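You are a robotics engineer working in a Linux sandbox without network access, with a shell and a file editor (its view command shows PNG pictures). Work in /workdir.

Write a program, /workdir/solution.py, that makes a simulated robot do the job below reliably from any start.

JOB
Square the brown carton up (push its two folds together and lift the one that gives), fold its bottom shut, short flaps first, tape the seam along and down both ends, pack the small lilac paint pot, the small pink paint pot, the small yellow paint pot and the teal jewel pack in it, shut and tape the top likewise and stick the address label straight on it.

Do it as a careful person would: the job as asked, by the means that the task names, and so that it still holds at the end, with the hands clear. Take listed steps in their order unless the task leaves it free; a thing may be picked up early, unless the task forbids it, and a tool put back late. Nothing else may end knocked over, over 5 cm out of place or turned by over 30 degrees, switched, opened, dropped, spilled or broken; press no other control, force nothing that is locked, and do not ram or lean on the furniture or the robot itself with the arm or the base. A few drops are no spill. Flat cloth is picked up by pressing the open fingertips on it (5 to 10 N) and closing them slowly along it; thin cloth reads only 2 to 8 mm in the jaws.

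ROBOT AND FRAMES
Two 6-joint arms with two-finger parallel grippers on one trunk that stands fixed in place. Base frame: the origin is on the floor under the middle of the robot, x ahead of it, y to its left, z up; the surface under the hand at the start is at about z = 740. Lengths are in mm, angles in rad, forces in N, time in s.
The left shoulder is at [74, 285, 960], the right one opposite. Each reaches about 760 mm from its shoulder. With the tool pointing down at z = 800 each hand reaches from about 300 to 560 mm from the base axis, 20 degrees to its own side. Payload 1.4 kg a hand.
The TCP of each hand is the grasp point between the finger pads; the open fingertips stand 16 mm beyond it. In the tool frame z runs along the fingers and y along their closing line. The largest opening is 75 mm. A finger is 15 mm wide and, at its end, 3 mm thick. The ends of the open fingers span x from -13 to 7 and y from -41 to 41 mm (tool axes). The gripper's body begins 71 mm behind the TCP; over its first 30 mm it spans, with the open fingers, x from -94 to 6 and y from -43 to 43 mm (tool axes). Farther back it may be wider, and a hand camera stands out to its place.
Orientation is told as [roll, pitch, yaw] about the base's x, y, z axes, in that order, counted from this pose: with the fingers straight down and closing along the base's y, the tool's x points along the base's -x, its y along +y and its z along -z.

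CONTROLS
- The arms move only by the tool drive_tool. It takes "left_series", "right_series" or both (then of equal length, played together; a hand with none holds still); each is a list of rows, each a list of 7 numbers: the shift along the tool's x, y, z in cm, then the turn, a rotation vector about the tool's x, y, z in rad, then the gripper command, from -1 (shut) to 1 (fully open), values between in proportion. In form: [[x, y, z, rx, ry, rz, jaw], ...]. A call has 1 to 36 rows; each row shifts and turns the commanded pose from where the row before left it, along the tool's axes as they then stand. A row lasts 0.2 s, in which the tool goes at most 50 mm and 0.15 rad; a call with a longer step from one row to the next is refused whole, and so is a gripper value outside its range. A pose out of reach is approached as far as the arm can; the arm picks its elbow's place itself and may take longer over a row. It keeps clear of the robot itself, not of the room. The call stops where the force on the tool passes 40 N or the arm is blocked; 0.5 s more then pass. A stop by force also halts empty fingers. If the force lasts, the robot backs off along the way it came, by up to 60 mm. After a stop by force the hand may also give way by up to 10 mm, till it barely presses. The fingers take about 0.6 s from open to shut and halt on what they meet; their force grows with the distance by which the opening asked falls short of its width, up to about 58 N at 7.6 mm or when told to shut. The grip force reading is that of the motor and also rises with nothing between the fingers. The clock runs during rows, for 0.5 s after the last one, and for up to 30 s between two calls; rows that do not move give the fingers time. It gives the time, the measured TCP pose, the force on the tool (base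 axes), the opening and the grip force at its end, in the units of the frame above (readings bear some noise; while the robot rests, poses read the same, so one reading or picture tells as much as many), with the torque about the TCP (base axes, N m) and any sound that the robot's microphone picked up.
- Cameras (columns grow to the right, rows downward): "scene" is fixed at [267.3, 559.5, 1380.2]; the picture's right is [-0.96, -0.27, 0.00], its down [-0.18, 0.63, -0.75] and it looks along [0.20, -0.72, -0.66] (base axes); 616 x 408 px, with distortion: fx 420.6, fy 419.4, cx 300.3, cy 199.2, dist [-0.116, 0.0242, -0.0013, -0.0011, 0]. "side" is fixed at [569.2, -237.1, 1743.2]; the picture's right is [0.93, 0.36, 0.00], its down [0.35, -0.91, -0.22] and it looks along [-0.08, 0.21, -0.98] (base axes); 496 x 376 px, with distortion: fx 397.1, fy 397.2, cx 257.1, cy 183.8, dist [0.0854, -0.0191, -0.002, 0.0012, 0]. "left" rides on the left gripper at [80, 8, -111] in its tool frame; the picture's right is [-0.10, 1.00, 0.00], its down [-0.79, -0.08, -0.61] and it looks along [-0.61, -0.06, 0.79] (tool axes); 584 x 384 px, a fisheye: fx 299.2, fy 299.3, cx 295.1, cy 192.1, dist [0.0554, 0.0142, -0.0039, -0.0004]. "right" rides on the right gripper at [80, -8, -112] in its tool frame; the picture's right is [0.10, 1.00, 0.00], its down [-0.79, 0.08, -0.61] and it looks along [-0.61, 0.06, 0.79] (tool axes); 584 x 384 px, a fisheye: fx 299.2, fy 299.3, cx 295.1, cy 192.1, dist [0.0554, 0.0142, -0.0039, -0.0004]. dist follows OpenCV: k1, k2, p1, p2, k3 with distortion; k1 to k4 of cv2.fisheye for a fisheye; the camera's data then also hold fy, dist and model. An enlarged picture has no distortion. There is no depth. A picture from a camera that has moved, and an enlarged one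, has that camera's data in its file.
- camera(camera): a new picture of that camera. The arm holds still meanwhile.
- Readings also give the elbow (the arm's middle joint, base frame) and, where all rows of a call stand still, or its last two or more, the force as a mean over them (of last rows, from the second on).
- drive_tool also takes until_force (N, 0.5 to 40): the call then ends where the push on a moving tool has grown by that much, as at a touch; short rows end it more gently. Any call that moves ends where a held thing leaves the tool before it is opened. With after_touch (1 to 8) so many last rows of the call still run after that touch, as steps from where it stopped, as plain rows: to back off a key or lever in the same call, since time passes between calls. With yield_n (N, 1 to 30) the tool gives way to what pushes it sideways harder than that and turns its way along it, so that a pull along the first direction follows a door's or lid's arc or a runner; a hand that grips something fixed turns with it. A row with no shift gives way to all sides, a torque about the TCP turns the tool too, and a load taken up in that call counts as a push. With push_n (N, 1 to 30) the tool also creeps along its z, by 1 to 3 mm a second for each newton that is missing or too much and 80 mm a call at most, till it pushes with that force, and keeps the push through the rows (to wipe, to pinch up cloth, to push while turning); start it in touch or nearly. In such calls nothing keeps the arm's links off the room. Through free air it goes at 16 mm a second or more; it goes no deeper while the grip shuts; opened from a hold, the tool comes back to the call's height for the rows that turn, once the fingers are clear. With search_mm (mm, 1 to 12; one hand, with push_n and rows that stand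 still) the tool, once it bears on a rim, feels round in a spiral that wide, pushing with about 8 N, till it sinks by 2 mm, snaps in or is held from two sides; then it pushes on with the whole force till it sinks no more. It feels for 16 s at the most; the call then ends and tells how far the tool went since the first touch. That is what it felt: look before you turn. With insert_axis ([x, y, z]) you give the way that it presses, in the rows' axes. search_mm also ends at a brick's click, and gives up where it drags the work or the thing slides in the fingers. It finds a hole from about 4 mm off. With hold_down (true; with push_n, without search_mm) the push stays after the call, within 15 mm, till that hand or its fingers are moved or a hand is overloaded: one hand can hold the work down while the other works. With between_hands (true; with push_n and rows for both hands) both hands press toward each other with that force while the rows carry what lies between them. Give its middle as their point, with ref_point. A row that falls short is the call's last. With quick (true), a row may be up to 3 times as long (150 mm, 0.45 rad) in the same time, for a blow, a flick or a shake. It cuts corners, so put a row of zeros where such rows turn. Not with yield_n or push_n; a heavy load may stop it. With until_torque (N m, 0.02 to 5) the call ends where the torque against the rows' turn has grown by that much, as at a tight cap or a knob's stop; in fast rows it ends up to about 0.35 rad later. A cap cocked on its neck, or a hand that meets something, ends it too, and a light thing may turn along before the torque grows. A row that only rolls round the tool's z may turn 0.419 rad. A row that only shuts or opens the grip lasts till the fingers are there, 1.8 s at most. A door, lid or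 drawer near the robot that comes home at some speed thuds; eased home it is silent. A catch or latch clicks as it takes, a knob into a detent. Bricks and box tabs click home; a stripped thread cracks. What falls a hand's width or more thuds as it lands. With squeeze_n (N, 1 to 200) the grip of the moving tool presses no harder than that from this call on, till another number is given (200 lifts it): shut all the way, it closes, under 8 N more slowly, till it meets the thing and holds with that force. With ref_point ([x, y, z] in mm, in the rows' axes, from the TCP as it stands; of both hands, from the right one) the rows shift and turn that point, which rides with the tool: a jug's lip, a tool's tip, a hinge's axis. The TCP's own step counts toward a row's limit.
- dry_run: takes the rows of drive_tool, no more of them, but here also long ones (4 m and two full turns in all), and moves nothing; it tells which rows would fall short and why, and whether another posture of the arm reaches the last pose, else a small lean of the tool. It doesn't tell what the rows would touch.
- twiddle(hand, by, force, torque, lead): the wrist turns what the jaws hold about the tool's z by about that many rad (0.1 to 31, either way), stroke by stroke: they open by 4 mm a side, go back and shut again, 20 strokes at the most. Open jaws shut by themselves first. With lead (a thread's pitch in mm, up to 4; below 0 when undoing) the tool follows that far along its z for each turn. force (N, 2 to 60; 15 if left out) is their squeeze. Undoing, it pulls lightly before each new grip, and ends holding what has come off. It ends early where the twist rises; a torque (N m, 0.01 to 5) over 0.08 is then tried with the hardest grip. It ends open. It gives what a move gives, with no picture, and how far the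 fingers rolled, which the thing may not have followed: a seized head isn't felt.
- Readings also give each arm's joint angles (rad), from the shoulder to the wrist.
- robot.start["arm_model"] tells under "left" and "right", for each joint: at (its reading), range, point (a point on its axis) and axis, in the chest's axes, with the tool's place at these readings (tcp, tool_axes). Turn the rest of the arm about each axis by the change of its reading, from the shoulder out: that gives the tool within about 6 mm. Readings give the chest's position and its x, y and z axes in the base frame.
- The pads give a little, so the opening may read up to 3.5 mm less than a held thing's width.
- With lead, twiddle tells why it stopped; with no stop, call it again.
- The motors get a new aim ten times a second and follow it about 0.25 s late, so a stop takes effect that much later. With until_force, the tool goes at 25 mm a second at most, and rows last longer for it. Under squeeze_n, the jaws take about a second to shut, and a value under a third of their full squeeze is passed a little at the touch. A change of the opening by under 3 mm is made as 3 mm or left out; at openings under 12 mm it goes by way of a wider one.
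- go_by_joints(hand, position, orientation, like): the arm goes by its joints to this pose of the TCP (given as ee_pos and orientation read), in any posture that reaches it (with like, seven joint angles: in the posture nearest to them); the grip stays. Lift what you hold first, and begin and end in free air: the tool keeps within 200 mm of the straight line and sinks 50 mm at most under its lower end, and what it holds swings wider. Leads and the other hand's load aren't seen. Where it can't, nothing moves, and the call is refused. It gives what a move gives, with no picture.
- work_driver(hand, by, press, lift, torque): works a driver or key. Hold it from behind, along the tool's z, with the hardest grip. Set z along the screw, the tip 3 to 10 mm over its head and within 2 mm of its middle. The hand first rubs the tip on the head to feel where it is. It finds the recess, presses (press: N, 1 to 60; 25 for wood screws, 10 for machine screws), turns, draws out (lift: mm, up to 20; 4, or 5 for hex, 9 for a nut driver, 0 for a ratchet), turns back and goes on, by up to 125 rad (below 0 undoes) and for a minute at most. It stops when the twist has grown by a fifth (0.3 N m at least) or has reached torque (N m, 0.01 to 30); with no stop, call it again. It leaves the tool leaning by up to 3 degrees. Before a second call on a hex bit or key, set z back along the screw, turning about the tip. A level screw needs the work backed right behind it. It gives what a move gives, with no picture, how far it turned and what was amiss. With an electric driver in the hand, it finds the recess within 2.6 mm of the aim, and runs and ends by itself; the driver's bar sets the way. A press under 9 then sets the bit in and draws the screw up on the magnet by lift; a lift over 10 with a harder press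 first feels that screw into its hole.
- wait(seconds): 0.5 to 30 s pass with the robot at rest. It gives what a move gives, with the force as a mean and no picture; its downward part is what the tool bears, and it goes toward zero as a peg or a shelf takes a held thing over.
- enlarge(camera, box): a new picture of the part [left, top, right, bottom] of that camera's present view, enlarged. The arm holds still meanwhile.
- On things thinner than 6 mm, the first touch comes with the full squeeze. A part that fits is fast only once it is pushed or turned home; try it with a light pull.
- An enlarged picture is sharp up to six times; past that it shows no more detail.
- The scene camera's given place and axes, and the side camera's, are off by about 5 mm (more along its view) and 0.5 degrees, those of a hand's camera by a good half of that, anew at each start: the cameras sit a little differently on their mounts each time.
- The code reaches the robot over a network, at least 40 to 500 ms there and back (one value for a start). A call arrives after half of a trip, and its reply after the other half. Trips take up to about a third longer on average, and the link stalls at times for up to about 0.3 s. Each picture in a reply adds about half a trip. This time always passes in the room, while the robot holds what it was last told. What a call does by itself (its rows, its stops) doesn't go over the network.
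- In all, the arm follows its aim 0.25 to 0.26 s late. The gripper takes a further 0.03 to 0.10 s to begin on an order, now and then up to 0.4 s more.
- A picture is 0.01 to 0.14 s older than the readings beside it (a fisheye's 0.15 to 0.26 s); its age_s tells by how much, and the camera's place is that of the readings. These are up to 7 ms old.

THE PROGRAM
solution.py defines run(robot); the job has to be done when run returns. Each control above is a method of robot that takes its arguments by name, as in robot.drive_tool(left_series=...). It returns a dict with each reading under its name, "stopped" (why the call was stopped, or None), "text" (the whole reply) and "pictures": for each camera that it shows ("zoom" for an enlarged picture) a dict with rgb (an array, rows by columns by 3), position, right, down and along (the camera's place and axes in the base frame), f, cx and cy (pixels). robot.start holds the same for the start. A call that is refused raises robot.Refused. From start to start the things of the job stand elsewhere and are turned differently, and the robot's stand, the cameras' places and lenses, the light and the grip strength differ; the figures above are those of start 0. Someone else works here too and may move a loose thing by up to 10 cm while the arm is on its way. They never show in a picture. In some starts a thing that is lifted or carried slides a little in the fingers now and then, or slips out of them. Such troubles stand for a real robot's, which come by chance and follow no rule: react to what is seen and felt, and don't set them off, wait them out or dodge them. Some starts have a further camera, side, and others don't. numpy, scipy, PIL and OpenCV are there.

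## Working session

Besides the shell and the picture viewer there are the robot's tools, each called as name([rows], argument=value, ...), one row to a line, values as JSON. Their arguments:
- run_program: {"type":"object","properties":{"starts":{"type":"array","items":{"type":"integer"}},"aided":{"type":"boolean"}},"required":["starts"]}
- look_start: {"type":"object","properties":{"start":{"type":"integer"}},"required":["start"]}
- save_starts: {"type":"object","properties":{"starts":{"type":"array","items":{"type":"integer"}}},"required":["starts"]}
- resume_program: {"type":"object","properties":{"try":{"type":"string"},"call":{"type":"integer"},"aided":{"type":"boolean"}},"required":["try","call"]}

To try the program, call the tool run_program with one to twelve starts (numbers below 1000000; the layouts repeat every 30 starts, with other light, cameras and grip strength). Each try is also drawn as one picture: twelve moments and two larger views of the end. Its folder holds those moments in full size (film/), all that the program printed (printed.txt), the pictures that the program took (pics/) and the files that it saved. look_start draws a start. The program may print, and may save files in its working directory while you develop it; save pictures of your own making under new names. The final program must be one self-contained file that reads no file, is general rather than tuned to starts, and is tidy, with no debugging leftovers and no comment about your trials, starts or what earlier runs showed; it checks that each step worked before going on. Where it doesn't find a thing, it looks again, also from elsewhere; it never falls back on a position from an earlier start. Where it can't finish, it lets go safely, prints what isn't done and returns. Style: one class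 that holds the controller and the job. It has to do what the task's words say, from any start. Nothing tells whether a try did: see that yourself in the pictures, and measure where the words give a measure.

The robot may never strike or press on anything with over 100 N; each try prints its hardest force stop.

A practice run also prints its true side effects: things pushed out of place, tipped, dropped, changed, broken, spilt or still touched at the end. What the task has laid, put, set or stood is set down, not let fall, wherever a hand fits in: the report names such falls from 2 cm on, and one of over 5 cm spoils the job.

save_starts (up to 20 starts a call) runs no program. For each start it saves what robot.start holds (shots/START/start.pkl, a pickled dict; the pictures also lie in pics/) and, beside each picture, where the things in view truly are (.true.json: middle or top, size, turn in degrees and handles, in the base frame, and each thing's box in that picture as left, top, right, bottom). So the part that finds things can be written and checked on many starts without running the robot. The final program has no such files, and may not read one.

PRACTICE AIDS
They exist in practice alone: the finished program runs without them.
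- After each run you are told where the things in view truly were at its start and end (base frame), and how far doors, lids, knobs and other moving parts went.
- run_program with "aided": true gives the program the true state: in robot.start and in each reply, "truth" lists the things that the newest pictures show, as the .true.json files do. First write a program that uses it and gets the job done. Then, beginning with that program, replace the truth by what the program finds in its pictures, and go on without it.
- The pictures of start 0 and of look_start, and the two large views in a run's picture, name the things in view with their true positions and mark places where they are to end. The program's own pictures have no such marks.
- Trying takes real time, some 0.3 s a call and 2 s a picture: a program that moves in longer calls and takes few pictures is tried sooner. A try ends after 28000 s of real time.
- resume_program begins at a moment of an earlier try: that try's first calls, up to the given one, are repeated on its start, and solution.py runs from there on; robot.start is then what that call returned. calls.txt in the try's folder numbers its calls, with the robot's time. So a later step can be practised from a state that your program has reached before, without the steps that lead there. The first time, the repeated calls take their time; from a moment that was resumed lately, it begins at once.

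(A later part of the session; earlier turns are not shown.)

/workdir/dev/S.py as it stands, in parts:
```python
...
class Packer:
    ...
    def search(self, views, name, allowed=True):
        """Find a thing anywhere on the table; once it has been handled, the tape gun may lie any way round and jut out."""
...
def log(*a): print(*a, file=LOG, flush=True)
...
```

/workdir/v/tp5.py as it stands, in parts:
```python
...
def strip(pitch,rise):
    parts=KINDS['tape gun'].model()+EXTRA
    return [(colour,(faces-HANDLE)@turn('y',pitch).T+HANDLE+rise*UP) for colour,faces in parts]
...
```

View /workdir/v/a.png

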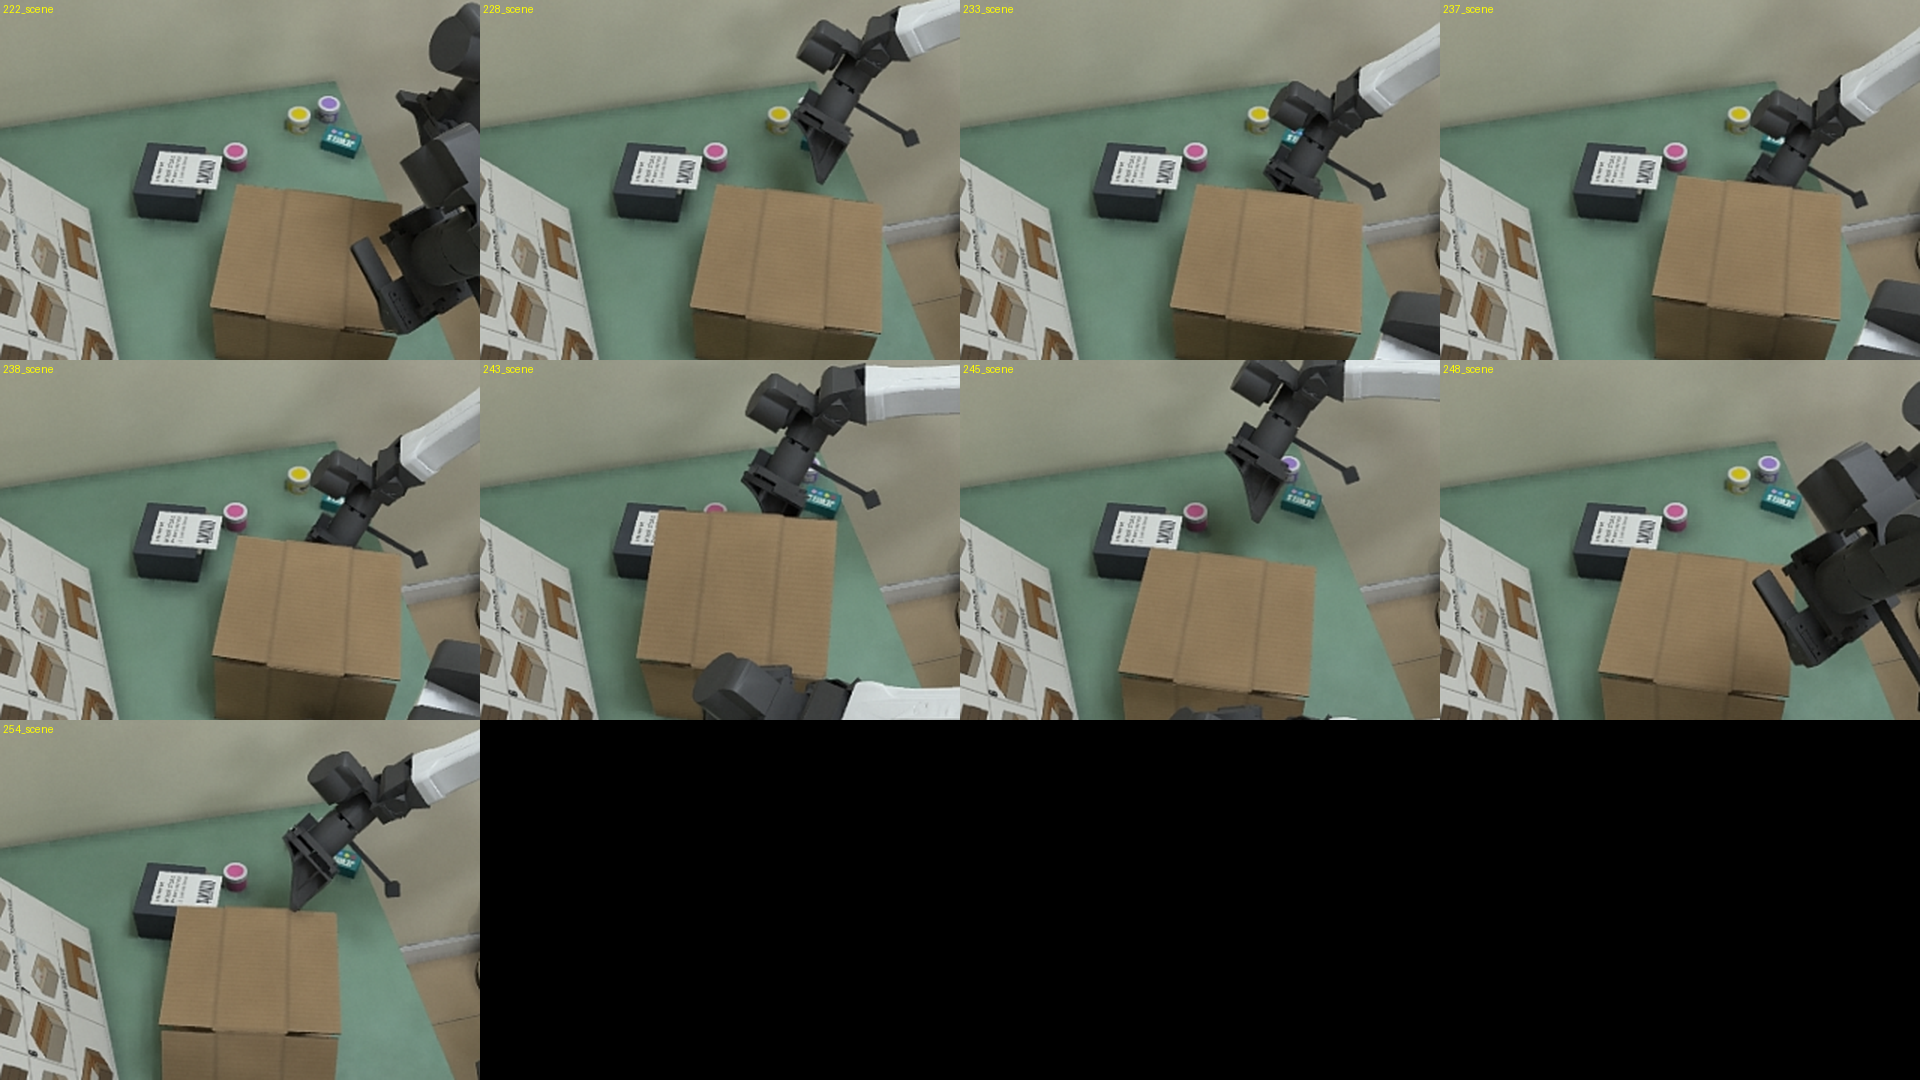

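```bash
cd /workdir; cat > dev/tu.py <<'E'
import glob,re,sys
import numpy as np
for f in sorted(glob.glob('/workdir/runs/1[0-9][0-9]_start*/log.txt')):
    L=open(f).read().split('\n')
    for i,l in enumerate(L):
        if l.endswith('> tip_up'):
            seg=[]
            for m in L[i+1:i+40]:
                if re.search(r't\d+ >+ (?!inspect)',m) or m.startswith('!!') or m.startswith('=='): break
                seg.append(m)
            saw=[re.search(r'saw (\w+) \((.*?)\) \[(.*?)\]',m) for m in seg if ' saw ' in m]
            if not saw: continue
            yaw=float(saw[0].group(2).split()[2][:-1]); c,s=np.cos(np.radians(yaw)),np.sin(np.radians(yaw))
            G=np.array([[c,s,0],[-s,c,0],[0,0,1]])
            o=''
            for m in seg:
                k=re.search(r'leg ([23]) l err \[(.*?)\] F \[(.*?)\].* r err \[(.*?)\] F \[(.*?)\]',m)
                if k:
                    v=[G@np.array(x.split(),float) for x in k.groups()[1:]]
                    o+=' |L%3.0f%3.0f%3.0f R%3.0f%3.0f%3.0f'%(*v[0],*v[2])
            T=[re.search(r'lw=(\d+)',m) for m in seg if 'T:' in m]
            T=' '.join(t.group(1) if t else '..' for t in T)
            print(f.split('/')[-2].replace('_start','/').ljust(8),saw[0].group(2).ljust(12),saw[0].group(3).strip(' .'),o,'T',T,'->',saw[-1].group(1)[:1],' '.join(saw[-1].group(3).replace('.','').split()[:2]))
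E
python3 dev/tu.py
```

```text
100/20   406 36 90°   93  |L  2 -2 -1 R  1  3  1 |L -0  1  3 R  0 -7  9 T .. .. 98 102 98 98 98 -> c 917 82
100/22   412 -27 89°  93  |L  3 -1  0 R  1  2  1 |L  2 -4  4 R  1 -9 11 T .. .. 95 95 .. .. .. -> c 917 87
100/23   436 -42 90°  93  |L  2 -1  0 R -0  2  0 |L -1 -5  8 R -1 -4  9 T .. .. .. 99 97 97 97 -> c 917 83
100/25   408 -69 74°  93  |L  3  3 -2 R  1 -1  0 |L  1 -1  2 R  2 -5  3 T .. .. 98 103 98 98 98 -> c 917 82
100/27   405 -1 77°   93  |L  2  3 -4 R  3  2  2 |L-11  6  1 R  9  5  6 T .. .. 102 116 .. .. .. -> b 92
100/27   464 -32 75°  93  |L  3  4 -4 R  5 -3  3 |L-12  7  1 R 12  6  6 T .. .. 107 118 .. .. .. -> b 92
100/27   521 -63 73°  94  |L  0  0 -2 R  1  0  0 |L-13  5  6 R 19 11 14 T .. .. 102 122 .. .. .. -> b 90
100/27   534 -73 82°  91  |L  0  0  2 R -1 12  0 |L -1  4 -4 R  2 -4  3 T .. .. 93 102 .. .. .. -> b 91
100/27   448 -64 90°  90  |L  5 -3 -1 R  3  1 -1 |L-10  7  5 R 21  6  5 T .. .. 97 103 98 98 98 -> c 917 81
100/28   383 20 84°   92  |L  1  3 -2 R  2 -3  3 |L -6  4  3 R 11  3  7 T .. .. 100 102 98 98 98 -> c 917 82
100/29   426 32 106°  93  |L  1 -7  2 R -1 -1  1 |L -2 -6  6 R -3 -6  7 T .. .. 93 94 94 94 94 -> c 917 85
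100/39   403 -37 87°  93  |L  1 -2  1 R -2 -1  0 |L -1 -6  5 R -4 -5  5 T .. .. 95 95 94 94 94 -> c 917 85
100/40   446 50 114°  93  |L  1 -2  0 R  1  2 -3 |L -4 -6  3 R -3 -1  8 T .. .. .. 97 96 96 96 -> c 917 84
100/42   416 82 105°  93  |L  1 -0 -1 R  0 -2  1 |L -1 -1  2 R -0 -5  7 T .. .. 95 99 99 99 99 -> c 917 81
100/44   418 93 104°  93  |L  1 -0  1 R -1  0  1 |L -2 -5  5 R -3 -4  8 T .. .. 93 93 93 93 93 -> c 917 87
100/48   433 -91 105° 94  |L  1  1 -1 R -3  5 -4 |L  0 -3  4 R -3 -7 10 T .. .. .. .. .. .. .. -> c 917 89
103/64   409 103 111° 93  |L  1  1  1 R  1  3 -2 |L -3 -4  4 R -3 -1  7 T .. .. .. 84 84 84 84 -> c 917 96
103/67   382 57 101°  92  |L  1  6 -1 R  2  5  0 |L -2 -1  5 R -0 -6  8 T .. .. .. 95 94 94 94 -> c 917 86
103/71   379 -20 76°  94  |L  0  3 -2 R -2 -0  0 |L  2 -4  4 R  1 -5  6 T .. .. 93 100 96 96 96 -> c 917 84
103/77   405 -20 81°  92  |L  3 -2  0 R -0  1  2 |L  1 -5  4 R -1 -5  6 T .. .. 94 95 94 94 94 -> c 917 85
103/79   376 -4 78°   93  |L  0  4 -2 R -0 -3  3 |L -1 -1  1 R  1  0  2 T .. .. 93 101 98 98 98 -> c 917 81
103/81   423 87 96°   93  |L  1  1 -1 R -0 -2  4 |L -0 -4  3 R -1 -3  4 T .. .. .. 96 95 95 95 -> c 917 84
103/84   436 -3 100°  94  |L  2 -1  0 R -0  3 -3 |L -2 -8  9 R -3 -2  8 T .. .. .. .. .. .. .. -> c 917 92
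103/93   491 -20 80°  93  |L  1 -3  0 R  0  0  2 |L  3 -1  2 R  3 -5  7 T .. .. .. .. .. .. .. -> c 917 89
112/100  453 40 117°  93  |L -1 -0  3 R -2 -1 -2 |L -3 -5  9 R -2 -4  7 T .. .. 86 81 81 81 81 -> c 917 96
112/102  413 85 97°   94  |L  1 -1  0 R -1  2  0 |L -1 -3  3 R -1 -6  6 T .. .. .. .. .. .. .. -> c 917 89
112/104  417 96 104°  93  |L  2 -0  0 R  0  0  1 |L -2 -4  6 R -3 -2  5 T .. .. .. .. .. .. .. -> c 917 89
112/108  434 -93 108° 93  |L  2 -2  1 R -3  2 -3 |L -2 -5  5 R -1 -4  7 T .. .. .. 76 76 76 76 -> c 917 95
112/110  406 37 93°   92  |L  1 -2  2 R  0  0  2 |L  2 -5  5 R  1 -4  5 T .. .. .. .. .. .. .. -> c 917 87
112/112  401 -43 100° 93  |L -0 -1  2 R -4  2 -3 |L -1 -4  3 R  0  0  2 T .. .. .. 74 74 74 74 -> c 917 96
112/113  428 32 109°  94  |L  2 -2  2 R -1  0  0 |L -3 -8  6 R -3 -2  5 T .. .. .. .. .. .. .. -> c 917 88
112/99   414 -34 86°  92  |L  2  1 -1 R  0 -2  1 |L -1 -1 -3 R -1 -2  1 T .. .. .. 99 99 99 99 -> c 917 81
119/125  434 32 92°   94  |L  3  2  0 R -1 -1  2 |L  1 -5  7 R -3 -7  5 T .. .. .. .. .. .. .. -> c 917 87
119/126  417 94 93°   93  |L  0  5 -2 R  2 -0  3 |L -1  1  0 R  2 -0  4 T .. .. .. .. .. .. .. -> c 917 82
119/127  384 60 100°  93  |L  2 -0  1 R  1  1  1 |L -2 -6  6 R -2 -4  5 T .. .. .. .. .. .. .. -> c 917 89
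119/128  419 8 95°    91  |L  4 -4  1 R -1  0  1 |L  1 -3  1 R -1 -3  4 T .. .. .. .. .. .. .. -> c 917 88
119/129  383 -36 85°  93  |L  0  0  1 R -3 -5  1 |L -1 -5  4 R -3 -4  3 T .. .. .. .. .. .. .. -> c 917 89
119/130  446 51 117°  92  |L -3 -3  3 R -3  4 -5 |L-11  5  7 R 16  4  5 T .. .. .. .. .. .. .. .. -> b 81
119/130  491 89 114°  80  |L -1 -3  5 R  0  3 -5 |L-15  6  8 R 20  5  7 T .. .. .. .. .. .. .. -> b 81
119/130  548 126 108° 78  |L -5 -7  8 R -3  2 -2 |L-17  7  6 R 28 10  8 T .. .. .. .. .. .. .. -> b 77
119/130  440 10 110°  92  |L -2  1  3 R -2  2 -2 |L -3 -3  7 R -2 -3 11 T .. .. .. .. .. .. .. -> c 917 101
119/131  356 -26 101° 93  |L -2 -3  2 R -2  7 -2 |L-12  2  6 R 14  8  4 T .. .. .. .. .. .. .. -> b 77
119/131  327 20 112°  77  |L  0  0  0 R  0  0  0 |L-11 -1  9 R 17  7  6 T .. .. .. .. .. .. .. -> b 78
119/131  318 88 107°  53  |L  8 12  7 R -5-27 31 |L -7  2  4 R 12  8  4 T .. .. .. .. .. .. .. .. -> b 89
119/131  463 129 99°  89  |L -0 -1  0 R  0  0  2 |L -1 -4  1 R  1 -3  6 T .. .. .. .. .. .. .. -> c 917 94
119/132  411 84 97°   93  |L  1  3 -2 R -0 -1  2 |L -0 -3  5 R -1 -6  9 T .. .. .. .. .. .. .. -> c 917 87
119/133  402 14 93°   93  |L  1 -2  1 R  0  0  1 |L -0 -4  5 R -0 -8  7 T .. .. .. .. .. .. .. -> c 917 88
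119/134  426 108 101° 93  |L  2 -0  0 R  1  3  2 |L -1 -6  5 R -2 -5  9 T .. .. .. .. .. .. .. -> c 917 88
119/136  448 10 79°   93  |L  1  1 -2 R -1  1  1 |L  2 -3  5 R -0-10  9 T .. .. .. .. .. .. .. -> c 917 88
119/137  375 -23 81°  93  |L  2  4 -3 R -1  2  1 |L  1 -6  6 R -2 -3  6 T .. .. .. .. .. .. .. -> c 917 81
125/45   425 262 96°  93  |L  1  1 -1 R -4 -2  1 |L-20 14  9 R 16 14 10 T .. .. .. 50 74 74 74 -> b 74
125/75   426 215 119° 97  |L  1  8 -4 R -1  5 -7 |L-12  7  8 R 25  6  3 T 96 96 .. 51 74 74 74 -> b 90
125/75   433 286 117° 75  |L -1  7 -4 R -1 -7  4 |L-20 12  7 R 30  7  7 T 74 74 74 77 47 78 78 -> b 74
126/135  417 259 106° 94  |L  2  5 -3 R -3 -4  2 |L-16 11  4 R 22 11  8 T .. .. .. 60 75 75 -> b 94
126/150  387 29 82°   93  |L  3  2 -3 R  1 -1  3 |L  1 -1  2 R -1 -2  4 T .. .. 95 97 97 97 97 -> c 917 82
126/151  402 -12 83°  93  |L  2 -5  1 R -2 -1  1 |L  1 -3  1 R -0 -7  5 T .. .. .. .. .. .. .. -> c 917 90
126/152  365 -73 74°  93  |L  0  0  0 R -4  3 -1 |L  3 -2  4 R -1 -3  8 T .. .. .. .. .. .. .. -> c 917 88
126/153  490 -27 80°  93  |L -0  1 -2 R -2 -0  2 |L  1 -1  5 R -0  1  4 T .. .. 93 94 94 94 94 -> c 917 87
126/154  412 95 117°  94  |L -0 -1  1 R  0  4 -5 |L -7  2  3 R 16  9  6 T .. .. 87 63 76 76 76 -> b 77
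126/154  444 171 117° 74  |L  0 -1  0 R  1 -3  0 |L-12  6  3 R 18 10  6 T 76 76 77 61 75 75 75 -> b 75
126/154  500 229 111° 93  |L  0  6 -3 R  3 -2  5 |L -4  1  4 R -1 -2 18 T .. .. 93 .. .. .. .. -> c 917 92
126/155  433 32 90°   93  |L  0  0  1 R -3  1  0 |L  1 -4  4 R -1 -5  8 T .. .. .. .. .. .. .. -> c 917 88
126/156  440 130 115° 88  |L -2 -2  3 R -1  4 -5 |L-12  5  4 R 12  4  5 T .. .. 80 63 77 77 77 -> b 77
126/156  484 223 120° 52  T 52 -> b 52
126/156  461 110 110° 90  |L -2 -2  3 R -1 -1 -3 |L-14  6  4 R 16  6  6 T .. .. 84 60 76 76 76 -> b 76
126/156  507 189 115° 59  T 58 56 -> b 56
126/156  455 108 113° 90  T .. .. -> b 90
126/157  373 53 102°  93  |L -0 -1  0 R  0  7 -3 |L -2 -2  2 R -1 -4 12 T .. .. .. 79 79 79 79 -> c 917 100
126/158  411 3 101°   94  |L  1 -2  2 R -3  3  0 |L -1 -6  5 R -2 -7  7 T .. .. .. 82 82 82 82 -> c 917 97
126/159  409 -30 89°  93  |L  2 -1  1 R -1  1  1 |L  0 -8  7 R -2 -5  6 T .. .. .. .. .. .. .. -> c 917 87
126/75   418 258 107° 93  |L  3  2 -4 R -2 -6  3 |L -1  7  0 R -4 -4  3 T .. .. 93 82 82 82 81 -> b 81
126/75   352 229 103° 83  |L  1  4 -1 R -6 -3  0 |L -3  2  4 R -7 -5  2 T 81 81 80 81 80 80 80 -> c 917 99
```

```bash
cd /workdir; ls runs/126_start156 | head -30 | tr '\n' ' '; ls runs/126_start156/views | sed -n 1,200p | tr '\n' ' ' | cut -c1-1500; cat dev/S.py; cat build.sh; sed -n 1,60p dev/ideal.py
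```

```text
calls.txt film film.png log.txt pics printed.txt shots.pkl solution.py st_30.pkl views 032_scene.pkl 033_side.pkl 034_left.pkl 035_right.pkl 037_scene.pkl 038_side.pkl 039_left.pkl 040_right.pkl 057_scene.pkl 058_side.pkl 059_left.pkl 060_right.pkl 067_scene.pkl 068_side.pkl 069_left.pkl 070_right.pkl 073_scene.pkl 074_side.pkl 075_left.pkl 076_right.pkl 078_scene.pkl 079_side.pkl 080_left.pkl 081_right.pkl 099_scene.pkl 100_side.pkl 101_left.pkl 102_right.pkl 109_scene.pkl 110_side.pkl 111_left.pkl 112_right.pkl 115_scene.pkl 116_side.pkl 117_left.pkl 118_right.pkl 132_scene.pkl 133_side.pkl 134_left.pkl 135_right.pkl 138_scene.pkl 139_side.pkl 140_left.pkl 141_right.pkl 148_scene.pkl 149_side.pkl 150_left.pkl 151_right.pkl 154_scene.pkl 155_side.pkl 156_left.pkl 157_right.pkl 171_scene.pkl 172_side.pkl 173_left.pkl 174_right.pkl 177_scene.pkl 178_side.pkl 179_left.pkl 180_right.pkl 202_scene.pkl 203_side.pkl 204_left.pkl 205_right.pkl 208_scene.pkl 209_side.pkl 210_left.pkl 211_right.pkl 218_scene.pkl 219_side.pkl 220_left.pkl 221_right.pkl 228_scene.pkl 229_side.pkl 230_left.pkl 231_right.pkl 234_scene.pkl 235_side.pkl 236_left.pkl 237_right.pkl 243_scene.pkl 244_side.pkl 245_left.pkl 246_right.pkl 249_scene.pkl 250_side.pkl 251_left.pkl 252_right.pkl 260_scene.pkl 261_side.pkl 262_left.pkl 263_right.pkl 266_scene.pkl 267_side.pkl 268_left.pkl 269_right.pkl 276_scene.pkl 277_side.pkl 278_left.pkl 279_right.pkl 282_scene.pkl 283_side.pkl 284_left.pkl 285_right.pkl 292_scene.pkl 293_side.pkl 294_left.pkl 295_right.pkl 298_scene.pkl 299_side.pkl 300_left.pkl 30
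"""Erects, tapes, packs and labels a slotted carton with two soft six-joint arms.

Lengths are in mm, forces in N; angles are in rad unless they go through deg(), turn() or aim().
Poses are (position, rotation) pairs in the true base frame: the arms' joint offsets and flex are
measured with the hand cameras at the start and are taken out in the motion layer.
"""
import contextlib
import itertools
import math
from collections import namedtuple

import cv2
import numpy as np
from scipy import ndimage, optimize, sparse, spatial
from scipy.spatial.transform import Rotation

# ---------------------------------------------------------------- geometry

deg = math.radians


def vec(*v):
    return np.array(v if len(v) > 1 else v[0], float)


def norm(v):
    return np.linalg.norm(v, axis=-1)


def unit(v):
    return vec(v) / norm(vec(v))[..., None]


def rot(v):
    return Rotation.from_rotvec(vec(v)).as_matrix()


def rot_vector(R):
    return Rotation.from_matrix(R).as_rotvec()


def turn(axis, degrees):
    """Rotation about the x, y or z axis."""
    c, s = math.cos(deg(degrees)), math.sin(deg(degrees))
    return vec({'x': [[1, 0, 0], [0, c, -s], [0, s, c]], 'y': [[c, 0, s], [0, 1, 0], [-s, 0, c]],
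                'z': [[c, -s, 0], [s, c, 0], [0, 0, 1]]}[axis])


def heading(degrees):
    return vec(math.cos(deg(degrees)), math.sin(deg(degrees)), 0)


def bearing(v):
    return math.degrees(math.atan2(v[1], v[0]))


def wrap(degrees, period=360):
    return (degrees + period / 2) % period - period / 2


def skew(v):
    return np.cross(np.eye(3), v[..., None, :])


UP = vec(0, 0, 1)
FINGERS_DOWN = np.diag([-1., 1, -1])


def aim(azimuth, tilt, roll=0):
    """Tool axes with the fingers tilted from straight down toward the azimuth."""
    return turn('z', azimuth) @ turn('y', -tilt) @ FINGERS_DOWN @ turn('z', roll)


def lean(azimuth, sideways, tilt):
    """Like aim(), with the fingers also leaning to the left of the azimuth."""
    return turn('z', azimuth) @ turn('x', sideways) @ aim(0, tilt)


# ---------------------------------------------------------------- the arms

HANDS = ('left', 'right')
SIDE = {'left': 1, 'right': -1}
OTHER = {'left': 'right', 'right': 'left'}
BASE = {h: vec(60, 300 * SIDE[h], 960) for h in HANDS}
Q_MIN = vec(-2.583, -1.536, 0.035, -1.536, 0.035, -2.059)
Q_MAX = vec(3.019, 2.059, 3.054, 1.536, 3.107, 2.059)
GAIN = vec(80, 80, 80, 10, 10, 10)                      # servo stiffness, N m / rad
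FRICTION = vec(.007, .016, .018, .015, .012, .009)      # rad by which a joint trails its aim
FLEX = np.radians([.03, .03, .03, .3, .3, .3])          # rad / N m that the readings miss
PLAY = deg(.22)                                         # backlash, taken up by the load
LINK_TO_TOOL = vec([[0, 0, 1], [0, 1, 0], [-1, 0, 0]])
Chain = namedtuple('Chain', 'p R origins axes')
Way = namedtuple('Way', 'p R jaw force cargo', defaults=[None] * 5)


def chain(hand, q):
    """Forward kinematics: the tool pose, and a point and the axis of each joint."""
    s, d = -SIDE[hand], np.degrees(q)
    base = BASE[hand]
    R1 = turn('z', s * d[0])
    shoulder = base + R1 @ vec(20, 0, 0)
    elbow = shoulder + R1 @ turn('y', d[1]) @ vec(0, 0, 264)
    wrist = elbow + R1 @ turn('y', d[1] + d[2] - 90) @ vec(245, 0, 60)
    R4 = R1 @ turn('y', d[1] + d[2] + d[3] - 90)
    swivel = wrist + R4 @ vec(74, 0, 0)
    R6 = R4 @ turn('z', s * (90 - d[4])) @ turn('x', s * d[5])
    return Chain(swivel + R6 @ vec(166.3, 0, -44), R6 @ LINK_TO_TOOL,
                 vec(base, shoulder, elbow, wrist, swivel, swivel),
                 vec(s * UP, R1[:, 1], R1[:, 1], R1[:, 1], -s * R4[:, 2], s * R6[:, 0]))


def inverse(hand, p, R):
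    """Inverse kinematics: the joints and their margin to the limits (negative if out of reach)."""
    s = -SIDE[hand]
    w = p + R @ vec(-44, 0, -166.3) - BASE[hand]
    yaw = math.atan2(w[1], w[0])
    M = turn('z', -math.degrees(yaw)) @ R @ LINK_TO_TOOL.T
    pitch = math.atan2(-M[2, 0], M[0, 0])
    pitch += 2 * math.pi * (pitch < -math.pi / 2)
    x, z = math.hypot(w[0], w[1]) - 20 - 74 * math.cos(pitch), w[2] + 74 * math.sin(pitch)
    span, upper, fore = math.hypot(x, z), 264, math.hypot(245, 60)
    lean = math.atan2(x, z) - math.acos(min(1, (upper ** 2 + span ** 2 - fore ** 2) / (2 * upper * span)))
    droop = math.atan2(upper * math.cos(lean) - z, x - upper * math.sin(lean)) + math.atan2(60, 245)
    q = vec(s * yaw, lean, droop - lean + math.pi / 2, pitch - droop,
            math.pi / 2 - s * math.asin(max(-1, min(1, M[1, 0]))), s * math.atan2(-M[1, 2], M[1, 1]))
    return q, min((q - Q_MIN).min(), (Q_MAX - q).min(), (upper + fore - span) / 100)


def joint_torque(c, point, force, joints=6):
    """Torques (N m) with which the first joints exert a force at a point."""
    return (c.axes * np.cross(point - c.origins, force)).sum(1) / 1000 * (np.arange(6) < joints)


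def own_weight(c):
    o = c.origins
    masses = (((o[1] + o[2]) / 2, 14.4, 2), ((o[2] + o[3]) / 2, 9.6, 3), (o[4], 8.5, 4),
              (c.p + c.R @ vec(-27, 0, -98), 8.3, 6))
    return sum(joint_torque(c, point, weight * UP, joints) for point, weight, joints in masses)


def beads(radius, *corners, gap=18):
    """Spheres (x, y, z, radius) strung along a line through the corners."""
    points = np.vstack([np.linspace(a, b, 2 + int(norm(vec(b) - vec(a)) / gap))[:-1]
                        for a, b in zip(corners, corners[1:])] + [corners[-1]])
    return np.c_[points, np.full(len(points), radius)]


FINGER = np.vstack([beads(1, (6, 1.5, 15), (6, 8, -10), (6, 29, -50), (-50, 29, -50), (-3, 1.5, 15)),
                    beads(1, (-3, 1.5, 15), (-50, 1.5, -35), (-94, 1.5, -49), (-94, 14, -55))])
PALM = np.vstack([beads(12, (-5, 34, -74), (-83, 34, -74), (-83, -34, -74), (-5, -34, -74), (-5, 34, -74)),
                  beads(15, (-80, 0, -74), (-80, 0, -102)), beads(30, (-46, 0, -100), (-46, 0, -175), gap=30),
                  beads(6, (0, 0, -122), (70, 0, -122), gap=10), beads(16, (86, -6, -123), (86, 6, -123))])
ARM = vec([48] * 6 + [50, 54, 44] + [34] * 5 + [38] * 3 + [32] * 2)     # radii of spheres along the upper arm, the forearm and the wrist


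def gripper(jaw, cargo=None):
    """Spheres that cover a hand with what it holds, in tool axes."""
    finger = FINGER + vec(0, jaw / 2, 0, 0)
    return np.vstack([finger, finger * vec(1, -1, 1, 1), PALM] + ([] if cargo is None else [cargo]))


def body(c, jaw, cargo=None):
    """Spheres that cover a hand and then its arm."""
    hand = gripper(jaw, cargo)
    o, axis = c.origins, np.cross(c.origins[4] - c.origins[3], c.axes[3]) / 74
    share, fork = np.arange(8)[:, None] / 7, o[2] + (o[3] - o[2]) * .08 + np.cross(o[3] - o[2], c.axes[2]) * .22
    arm = np.vstack([o[1] + (o[2] - o[1]) * share[:6], o[2], fork + (o[3] - fork) * share,
                     (o[3] + o[4]) / 2 + axis * 20, o[4], o[4] + axis * 45, o[4] + axis * 70])
    return np.vstack([np.c_[c.p + hand[:, :3] @ c.R.T, hand[:, 3]], np.c_[arm, ARM]])


def apart(some, others):
    """How far two sets of spheres keep off each other."""
    return (spatial.distance.cdist(some[:, :3], others[:, :3]) - some[:, 3:] - others[:, 3]).min()


Block = namedtuple('Block', 'centre R half')


def block(origin, R, low, high):
    return Block(origin + R @ (vec(low) + vec(high)) / 2, R, (vec(high) - vec(low)) / 2)


def clearance(spheres, thing):
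    """How far each sphere keeps off a block."""
    beyond = abs((spheres[..., :3] - thing.centre) @ thing.R) - thing.half
    return norm(np.maximum(beyond, 0)) + np.minimum(beyond.max(-1), 0) - spheres[..., 3]


def room(spheres, blocks):
    """How far some spheres keep off each of some blocks."""
    if not blocks or not len(spheres):
        return np.full(len(blocks), math.inf)
    centre, R, half = (np.array(part) for part in zip(*blocks))
    beyond = abs((spheres[:, :3] - centre[:, None]) @ R) - half[:, None]
    outside = np.maximum(beyond, 0)
    return (np.sqrt((outside * outside).sum(-1)) + np.minimum(beyond.max(-1), 0) - spheres[:, 3]).min(1)


def shell(blocks, gap=25):
    """Points, as spheres without a radius, all round some blocks."""
    rings = [(b, [(x, y, z) * b.half for x, y in ((1, 1), (1, -1), (-1, -1), (-1, 1), (1, 1))])
             for b in blocks for z in (-.9, 0, 1)]
    return np.vstack([np.c_[b.centre + ring[:, :3] @ b.R.T, ring[:, 3]]
                      for b, corners in rings for ring in [beads(0, *corners, gap=gap)]])


# ---------------------------------------------------------------- pictures

TABLE = 740.0


View = namedtuple('View', 'name rgb at R f centre dist fisheye tint', defaults=[None])


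def make_view(name, pic):
    return View(name, pic['rgb'], vec(pic['position']), np.c_[pic['right'], pic['down'], pic['along']],
                vec(pic['f'], pic.get('fy', pic['f'])), vec(pic['cx'], pic['cy']),
                vec(pic.get('dist', np.zeros(5))), pic.get('model') == 'fisheye')


def distort(d, xy):
    x, y = xy[..., 0], xy[..., 1]
    r2 = np.minimum(x * x + y * y, 2)
    k = 1 + r2 * (d[0] + r2 * (d[1] + r2 * d[4]))
    return np.stack([x * k + 2 * d[2] * x * y + d[3] * (r2 + 2 * x * x),
                     y * k + d[2] * (r2 + 2 * y * y) + 2 * d[3] * x * y], -1)


def bulge(d, angle):
    a2 = np.minimum(angle * angle, 2.5)
    return 1 + a2 * (d[0] + a2 * (d[1] + a2 * (d[2] + a2 * d[3])))


def project(view, points):
    """Pixels of points (any leading shape)."""
    v = (vec(points) - view.at) @ view.R
    if view.fisheye:
        r = norm(v[..., :2]) + 1e-9
        angle = np.arctan2(r, v[..., 2])
        xy = v[..., :2] * (angle * bulge(view.dist, angle) / r)[..., None]
    else:
        xy = distort(view.dist, np.clip(v[..., :2] / np.maximum(v[..., 2:], 1), -3, 3))
    return view.centre + view.f * xy


def sight(view, pixels):
    """Unit rays of pixels in the camera's axes."""
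    xy = (vec(pixels) - view.centre) / view.f
    if view.fisheye:
        angle = r = norm(xy) + 1e-9
        for _ in range(10):
            angle = r / bulge(view.dist, angle)
        return np.concatenate([xy * (np.sin(angle) / r)[..., None], np.cos(angle)[..., None]], -1)
    plain = xy
    for _ in range(15):
        plain = plain + xy - distort(view.dist, plain)
    return unit(np.concatenate([plain, np.ones_like(plain[..., :1])], -1))


def grid(origin, across, down, width, height):
    """Points of a raster on a plane, as rows by columns by 3."""
    u, v = np.meshgrid(np.arange(int(width)), np.arange(int(height)))
    return origin + u[..., None] * across + v[..., None] * down


def lookup(image, pixels, mode=cv2.INTER_LINEAR):
    return cv2.remap(image, pixels.astype(np.float32), None, mode)


def disc(radius):
    return cv2.getStructuringElement(cv2.MORPH_ELLIPSE, (2 * radius + 1,) * 2)


# ---------------------------------------------------------------- hands and things

GOODS = ('lilac pot', 'pink pot', 'yellow pot', 'jewel pack')
OPEN = 75.0
FINGERTIPS = vec([7, -38.5, 15.3], [7, 38.5, 15.3])     # as a hand camera sees the open ones
TIP_CORNERS = vec([(x, y, 16) for x in (-4, 7) for y in (-2.5, 2.5)])
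CHEST = block(np.zeros(3), np.eye(3), (-200, -440, 780), (168, 440, 865))
SHOULDER = {h: block(BASE[h], np.eye(3), (-52, -52, -100), (52, 52, 70)) for h in HANDS}
PARK = {h: Way(vec(215, 385 * SIDE[h], 1020), aim(0, 12)) for h in HANDS}
SURVEY = {
    'left': [[.43, .52, 1.35, .71, 2.29, -.28], [.65, -.37, 2.29, .6, 2.1, -1.39],
             [.18, .41, 2.66, -1.34, 1.64, -1.84], [-.17, -.12, 1.73, 1.08, 1.18, .99],
             [.74, -.3, 2.6, .19, 2.13, 1.3], [-.15, .57, 2.24, -.96, .66, 1.5],
             [-.41, -.43, 2.53, .67, .66, -.94], [-.28, .81, 1.29, .96, .31, -.84]],
    'right': [[-.17, .23, 2.06, .7, .53, .36], [.07, .01, 2.75, -.88, .53, 1.69],
              [.59, -.4, 2.08, .74, 1.48, 1.54], [0, 1, .95, 1.09, .37, .18],
              [-.43, -.14, 2.86, -.68, .49, -1.89], [.83, -.01, 2.78, -.66, 2.13, -1.55],
              [-.12, -.2, 1.81, 1.11, 1.12, -1.8], [.4, .47, 1.1, .95, 1.68, -.52]]}
# Spread of the errors: shift and turn of a fixed camera or an arm's base; for an arm also its
# joint offsets and the shift and turn of its camera.
HAND_SPREAD = vec([6] * 3 + [.008, .008, .002] + [.015] * 3 + [.04] * 3 + [3] * 3 + [.005] * 3)
FIXED_SPREAD = vec([7] * 3 + [.009] * 3)


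WORK = vec(400, 20)                                     # where both arms work best
PACKING = {'left': vec(440, 200), 'right': vec(380, -40)}      # where a hand gets upright into the carton
TIPPED = [((-114, -164, TABLE), (114, -6, 993))]        # what the blank fills once it is stood up
ROLLED = [((-64, -79, TABLE), (164, 79, 920))]          # and the carton as it is turned over
STILL = np.zeros(3)
NOTHING = np.zeros((0, 4))
SLACK = 8                                               # by which the blank slides up to the left fingertip
LABEL_ASIDE = 30                                        # from the seam to the label's middle
BAR = 22                                                # N with which a hand holds the carton down for taping
STEEP = 30                                              # greatest tilt of a grasp that suits the packing
AMPLE = 14                                              # mm of room that are enough for any move


def tip_at(point, R, force=STILL, jaw=0):
    return Way(vec(point) - 16 * R[:, 2], R, jaw, vec(force))


def touch(point, R, toward, force=STILL, jaw=0):
    """The way whose fingertip bears on a face at the point, coming at it along toward."""
< truncated lines 319-2773 >
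....shape[1]] = i if i.ndim == 3 else i[..., None]
    cv2.imwrite(f'/workdir/v/{name}.png', W[:, :, ::-1])
def truth_of(T, name):
    try:
        if name == 'tape gun':
            t = T['red tape gun']; return vec(t['centre']) + turn('z', t['yaw']) @ vec(141.5, -50, 0), t['yaw']
        if name == 'label': t = T['address label']; return vec(t['centre']), t['yaw'] + 90
        if name == 'blank': t = T['brown carton']; return vec(t['centre']), t['yaw'] + 180
        if 'carton' in name: t = T['brown carton inside']; return vec(t['top']), t['yaw']
        t = [v for k, v in T.items() if k.endswith(name.replace(' pot', ' paint pot'))][0]; return vec(t['centre']), t['yaw']
    except Exception: return None
def brief(a):
    if isinstance(a, Place): return '(%.0f %.0f %.0f°)' % (*a.at[:2], a.yaw)
    if isinstance(a, (float, np.floating)): return '%.0f' % a
    return str(a) if isinstance(a, (str, int)) else None
def traced(name):
    f = getattr(Packer, name)
    def g(s, *a, **k):
        s.depth = getattr(s, 'depth', 0) + 1; log(f'#{s.n} t{s.reply["t"]:.0f}', '>' * s.depth, name, *filter(None, map(brief, a)))
        try: r = f(s, *a, **k)
        finally: s.depth -= 1
        if name == 'choose_station': log('    station', brief(r[0]), 'stay' if r[0] is s.places[a[0]] else '' if r[1] is r[0] else 'via ' + brief(r[1]))
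        return r
    setattr(Dev, name, g)
def _note(s, name, p):
    if p.doubt is not None and sys._getframe(1).f_code.co_name in ('locate', 'approach', 'seek', 'map_table', 'tell_apart'):
        t = truth_of(getattr(s, 'fresh', {}), name)
        log(f'#{s.n}   saw', name, brief(p), vec(p.shape).round() if len(p.shape) else '', 'm%.2f' % p.match, *(('err', (p.at - t[0])[:2], '%.1f°' % wrap(p.yaw - t[1], 180) * ('pot' not in name)) if t else ()))
        if name in ('blank', 'carton', 'upended carton'): s.bl()
    return Packer.note(s, name, p)
Dev.note = _note
def _follow(s, plan, leg, hands=HANDS, **k):
    st = Packer.follow(s, plan, leg, hands, **k)
    if s.verbose is not None: log(f'#{s.n}   leg', leg, *[f'{h[0]} err {(s.pose(h)[0] - s.goal[h].p).round()} F {vec(s.reply[h + "_ft_force"]).round()} w{s.width(h):.0f}' for h in plan if h in hands], st or '')
    if getattr(s, 'spy', None): s.spy()
    return st
Dev.follow = _follow
for _n in ('choose_station relocate take convey seek inspect slide_blank open_blank tip_up draw_in ready_gun swing_gun grasp_gun bring spread fold_shorts fold_longs fetch_gun regrip_gun lay_gun tape tape_seam flip roll_over pack put_in lower_into withdraw set_down stick_label peel return_gun close').split():
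    if hasattr(Packer, _n): traced(_n)
def attempt(s, *steps):
    for step in steps:
        name, *a = step if isinstance(step, tuple) else (step,)
        try: getattr(s, name)(*a); s.depth = 0; s.save(name)
        except Exception as e:
            log(traceback.format_exc()[-900:]); print('FAILED', name, repr(e)); return False
    return True
def started(robot):
    s = Dev(robot); s.prepare(); s.save('mapped'); return s
def _map(s, shots):
    keep('shots', (shots, s.mount, s.T, s.fixed)); Packer.map_table(s, shots)
Dev.map_table = _map
def again(robot):
    "resume from the newest state saved on this start at this moment"
    import glob
    start = re.search(r'_start(\d+)', os.getcwd()).group(1)
    for f in sorted(glob.glob(f'/workdir/runs/*_start{start}/log.txt'), reverse=True):
        for n, t in re.findall(r'== saved .* at call (\d+) t ([\d.]+)', open(f).read()):
            if -.15 < robot.start['t'] - float(t) < 6:
                s = resume(robot, f.split('/')[-2], int(n)); [s.__dict__.setdefault(k, v) for k, v in dict(station=None, gun_rest=None, held=None, label_skew=None, slips=0, upset=False, adrift=set(), closed={'bottom': 0, 'top': 0}).items()]; s.depth = 0; s.packed = list(s.packed); log('resumed', f, n)
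                return s
    raise RuntimeError(f'no state at t {robot.start["t"]}')
def _persist(s, what, step, tries=3):
    def logged():
        try: step()
        except Exception as e:
            log('!! TROUBLE', what, repr(e)[:200], [(f.name, f.lineno) for f in traceback.extract_tb(e.__traceback__) if f.name not in ('g', 'logged', '<lambda>')][-6:]); raise
    if what in getattr(s, 'done', ()): return True
    if getattr(s, 'stop_after', None) in getattr(s, 'done', ()): return True
    ok = Packer.persist(s, what, logged, tries); s.depth = 0
    if ok and 'clear' not in what: s.done = [*getattr(s, 'done', ()), what]; s.save(what.split()[0] + ' ' + what.split()[-1])
    return ok
Dev.persist = _persist
def _saving(name):
    f = getattr(Dev, name)
    def g(s, *a, **k):
        r = f(s, *a, **k); d = s.depth; s.save(name); s.depth = d; return r
    setattr(Dev, name, g)
for _n in ('fold_shorts', 'fold_longs'): _saving(_n)
STEPS = ['find the things', 'square the carton up', 'shut and tape the bottom', 'turn the carton over', 'pack the goods', 'shut and tape the top', 'stick the label on', 'put the tape gun back']
def carry_on(s, first=None, last=None):
    "first, last: indices into STEPS"
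    if first is not None: s.done = STEPS[:first]
    s.stop_after = None if last is None else STEPS[last]; s.work()
def spying(s):
    def spy():
        f = [x.name for x in traceback.extract_stack()]
        if not {'take', 'relocate', 'slide_blank'} & set(f): 
            s.call('camera', camera='side' if 'side' in s.fixed and {'tape_seam', 'put_in'} & set(f) else 'scene'); s.bl()
            if 'put_in' in f and s.packed:
                with contextlib.suppress(Exception): inside(s, GOODS, s.fresh)
    s.spy = spy
def _feel(s):
    r = Packer.feel_gun(s); t = s.fresh.get('red tape gun'); (p, R), (g, A) = s.pose('left'), s.gun_grip
    log(f'#{s.n}   grip', g, 'turned', np.degrees(rot_vector(A @ aim(180, 0).T)), *(('centre err', (p + R @ A.T @ (vec(-141.5, 50, 769) - g) - vec(t['centre']))) if t else ())); return r
Dev.feel_gun = _feel
def inside(s, names=None, T=None):
    t = s.T['brown carton inside']; c, y = vec(t['top']), t['yaw']; Y = s.places['carton'].yaw
    log('   inside' if T is None else '     now', *[f'{n.split()[0]} {((r[0] - c * (1, 1, 0)) @ turn("z", Y + wrap(y - Y, 180))).round()}' + (' %d°' % wrap(r[1] - y, 180)) * ('jewel' in n) for n in names or s.packed for r in [truth_of(T or s.T, n)] if r and norm((r[0] - c)[:2]) < 130])
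def _put(s, *a, f=Dev.put_in):
    f(s, *a)
    if not hasattr(s, 'out'):
        with contextlib.suppress(Exception): inside(s)
        if len(s.packed) != 2: s.save('put')
Dev.put_in = _put
def _roll(s, *stops, **k):
    h = len(s.heard)
    try: return Packer.roll(s, *stops, **k)
    finally:
        A = turn('z', s.seam.yaw).T @ s.pose('left')[1] @ s.gun_grip[1].T
        if s.verbose is not None: log(f'#{s.n}     roll', vec(stops[-1]), 'at', s.roller_at().round(), 'lean %.0f' % math.degrees(math.atan2(-A[0, 0], -A[2, 0])), s.heard[h:].replace('heard: ', ''), true_roller(s) if tuple(stops[-1][:2]) in ((-126, -26), (-50, 12), (76, 12), (125, -35)) and s.verbose is not None else '')
def true_roller(s):
    try:
        heard = s.heard; s.call('camera', camera='scene'); s.heard = heard; T = s.fresh; end = 'top' if s.places['carton'].shape[0] < 880 else 'bottom'
        a, b = (vec(s.T[f'brown carton {w} {end} flap']['centre']) for w in ('front', 'back')); Y = s.seam.yaw + wrap(s.T['brown carton']['yaw'] + 90 * (abs(wrap(s.T['brown carton']['yaw'] - s.seam.yaw, 180)) > 45) - s.seam.yaw, 180)
        n = heading(Y + 90); g = T['red tape gun']; c, h = vec(g['centre']), vec(g['handles'][0]); m = (a + b) / 2
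        return 'TRUE y %.1f z %.0f roll %.1f seamerr %.1f yaw %.1f' % ((c - m) @ n - 1.52 * (h - c) @ n, g['foot_top_z'][0] + 12 - m[2] - 1.7, (h - c) @ n, (s.seam.at - m) @ n, s.seam.yaw - Y)
    except Exception as e: return repr(e)
Dev.roll = _roll
def _seam(s, *a, f=Dev.tape_seam):
    try: f(s, *a)
    except Trouble as e: log('!! tape pass failed:', e); raise
Dev.tape_seam = _seam
def rolling_log(s):
    "log the roller in the true carton's frame after each move of the left hand while it tapes"
    def move(left=None, right=None, **k):
        st = Dev.move(s, left, right, **k); f = [x.name for x in traceback.extract_stack()]
        if left is not None and 'tape_seam' in f and 'approach' not in f and 'travel' not in f:
            if getattr(s, 'zooming', 0): zoom(s, s.zooming, s.pose('left')[0] + s.pose('left')[1] @ s.contact['left'], 50)
            p, R = s.pose('left'); c, yaw = boxT(s); G = turn('z', s.places['carton'].yaw + wrap(yaw - s.places['carton'].yaw, 180)); top = s.places['carton'].shape[0] + 1.7
            A = G.T @ R @ s.gun_grip[1].T
            log(f'#{s.n}     roller', (p + R @ s.contact['left'] - vec(c[0], c[1], top)) @ G, 'lag', s.roller_lag(), 'lean %.0f axis' % math.degrees(math.atan2(-A[0, 0], -A[2, 0])), np.degrees(A[[0, 2], 2]), 'F', (vec(s.reply['left_ft_force']) @ G).round())
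        return st
    s.move = move
def midway(robot, run, n, **places):
    "resume at any moment from the state saved at call n, with things re-measured from the truth"
    s = resume(robot, run, n); s.depth = 0; s.verbose = False; s.slips = 0; s.upset = False; s.adrift = set(); s.__dict__.setdefault('closed', {'bottom': 0, 'top': 0})
    for h in HANDS: s.goal[h] = s.goal[h]._replace(jaw=robot.start[h + '_width']); s.adopt(h, False)
    for c in s.fixed: s.look(c)
    for g in GOODS:
        t = truth_of(s.T, g)
        if t and g in s.things and norm((t[0] - s.places[g].at)[:2]) > 15: s.note(g, Place(t[0] * (1, 1, 0), t[1]))
    for name, p in places.items(): s.note(name, p)
    return s
#!/bin/bash
# build.sh [experiment.py] : solution.py = src/* (+ dev tail + experiment); dev/S.py = importable copy
cd /workdir
cat src/[a-y]_*.py dev/tail.py > dev/S.py
if [ -n "$1" ]; then cat dev/S.py "$1" > solution.py; else cat src/[a-z]_*.py > solution.py; fi
python3 -m py_compile solution.py
"""python3 ../dev/ideal.py [layouts] [-v] : the whole job with an ideal robot; reports reach and clearance problems"""
from see1 import *
import see1, io
def _fit(views,model,place,spread,reach=None):
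    f=sys._getframe(1).f_code.co_name
    return place._replace(match=0 if f=='label_on_feeder' else 1-.01*(len(place.shape)==6 and (place.shape[2]==5)+(place.shape[4]==5))-(len(place.shape)==2 and place.shape[0]!=0)*.1)
import S as SS
SS.fit=_fit; SS.bottom_is_up=lambda *a: False
class Ideal(Dev):
    verbose=None; t=0
    def call(s,control,**k):
        s.t+=k.get('seconds',.3); s.reply=dict(s.reply,t=s.t); return s.reply
    def pose(s,h): return s.goal[h][:2]
    def width(s,h): return s.goal[h].jaw or (43 if sys._getframe(1).f_code.co_name in('take','holds') else 21.8)
    def look(s,n): return make_view(n,s.robot.start['pictures'][n])
    def track(s,v,name): return s.places[name]._replace(doubt=None)
    def settle(s,*h,**k): s.t+=1.2
    def save(s,name=''): pass
    def play(s,plans,**k):
        st=[f.name for f in traceback.extract_stack() if f.filename.endswith('S.py') and f.name not in('move','g','_follow','follow','swing_to','attempt')]
        leg=[f.frame.f_locals['leg'] for f in __import__('inspect').stack(0) if f.function=='_follow']
        free='travel' in st or 'convey' in st; worst={}
        for steps in zip(*plans.values()):
            for h,(c,w,b) in zip(plans,steps): s.command[h],s.goal[h],s.bias[h]=c,w,b
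            for h,(c,w,b) in zip(plans,steps):
                q,m=s.solve(h,w); names=['table','chest','shoulder','arm']+[n for n,bs in s.things.items() for _ in bs]; g=s.gaps(h,q,Way(),() if free else ('table',))
                qc=inverse(h,*c)[0]; cb=body(chain(h,qc),w.jaw); o=HANDS[h=='left']; ob=body(chain(o,inverse(o,*s.command[o])[0]),s.goal[o].jaw)
                for n,v in list(zip(names,g))+[('margin',100*m+2),('cmdchest',clearance(cb,CHEST).min()+8),('cmdarm',(spatial.distance.cdist(cb[:,:3],ob[:,:3])-cb[:,3:]-ob[:,3]).min())]:
                    if v<0 and (free or n not in (s.working,'blank','carton') and not(n=='table' and s.cargo[h] is not None)) and v<worst.get((h,n),0): worst[h,n]=v
        worst={k:v for k,v in worst.items() if v<{'blank':-8,'arm':-29}.get(k[1],-3) or k[1] in('margin','cmdarm','cmdchest')}
        if worst: s.out.append(f' !{[n for n in st if n not in ("travel","approach","position")][-1]}{leg or ""} '+' '.join(f'{h[0]}:{n}{v:.0f}' for (h,n),v in worst.items()))
        s.t+=.2*len(next(iter(plans.values())))+.8; s.heard+='rip'+'snap'*(getattr(s,'stop',None) is not None and tuple(s.stop[:3:2])==(132,25)); s.reply=dict(s.reply,t=s.t)
    def approach(s,name,*a,**k): s.working=name; return super().approach(name,*a,**k)
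    def choose_station(s,name,*a,**k):
        t=time.process_time(); r=Packer.choose_station(s,name,*a,**k); f=[x.name for x in traceback.extract_stack() if x.name not in('g','position','set_up','choose_station')][-1]
        v=s.rehearse(name,r[0],a[2],GOODS)[0]
        if r[0] is not s.places[name] or v<8 or time.process_time()-t>4: s.out.append(f'{f[-5:]}{brief(r[0])}{min(v,14):.0f}'+('' if r[1] is r[0] else ' via'+brief(r[1]))+('' if r[0] is not s.places[name] else ' stay')+(f' cpu{time.process_time()-t:.0f}' if time.process_time()-t>4 else ''))
        return r
    def stage(s,st):
        r=Packer.stage(s,st); s.out.append('%.1f'%r[0]) if r[0]<1 else 0; return r
    def tell_apart(s,st):
        s.forget('blank' if 'blank' in st else 'upended carton'); s.note('carton',st['carton']); [s.watch(h,s.middle('carton'),400) for h in HANDS]; return 'carton'
    def draw_in(s,name):
        p=s.places[name]; h0={h:s.goal[h].p for h in HANDS}; s.legs=None; super().draw_in(name); s.note(name,p._replace(at=p.at+s.drawn*(1,1,0))); s.out.append('drawn '+name+brief(p)+brief(s.places[name]))
    def follow(s,plan,leg,*a,**k):
        for l in plan.values():
            if len(l)==5 and len(l[3])==3: s.drawn=l[3][-1].p-l[2][0].p
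        return super().follow(plan,leg,*a,**k)
    def feel_gun(s): s.hold_gun(vec(-199,33.7,759.5),aim(180,3)); return True
    def relocate(s,name,*a): p=s.places[name]; r=super().relocate(name,*a); s.out.append('reloc '+name.split()[0]+'(%d %d>%d %d)'%(*p.at[:2],*s.places[name].at[:2])); return r
STEPS=[('erect',),('close_bottom',),('flip',),('pack',),('close_top',),('stick_label',),('return_gun',)]
def setup(n):
    s,_=mapped(n,Ideal); s.out=[]; s.working=None; s.packed=[]; s.heard=''; s.gun_grip=GUN_GRIP; s.stop=None; s.closed={'bottom':0,'top':0}; s.slips=0; s.label_skew=None; s.depth=0; s.gun_home=s.places['tape gun']
    s.things['room'][0]=block(s.table.at,turn('z',s.table.yaw),(-900,-500,0),(1500,2,2000))
    s.park={h:s.off_wall(h,inverse(h,*PARK[h][:2])[0]) for h in HANDS}
    for h in HANDS: s.goal[h]=s.park[h]._replace(jaw=OPEN,force=STILL); s.command[h]=s.park[h][:2]
    s.close_bottom=lambda:s.close('bottom',s.turning(),ROLLED); s.close_top=lambda:s.close('top',s.labelling())
    s.settle_in()
    return s
def job(n):
```

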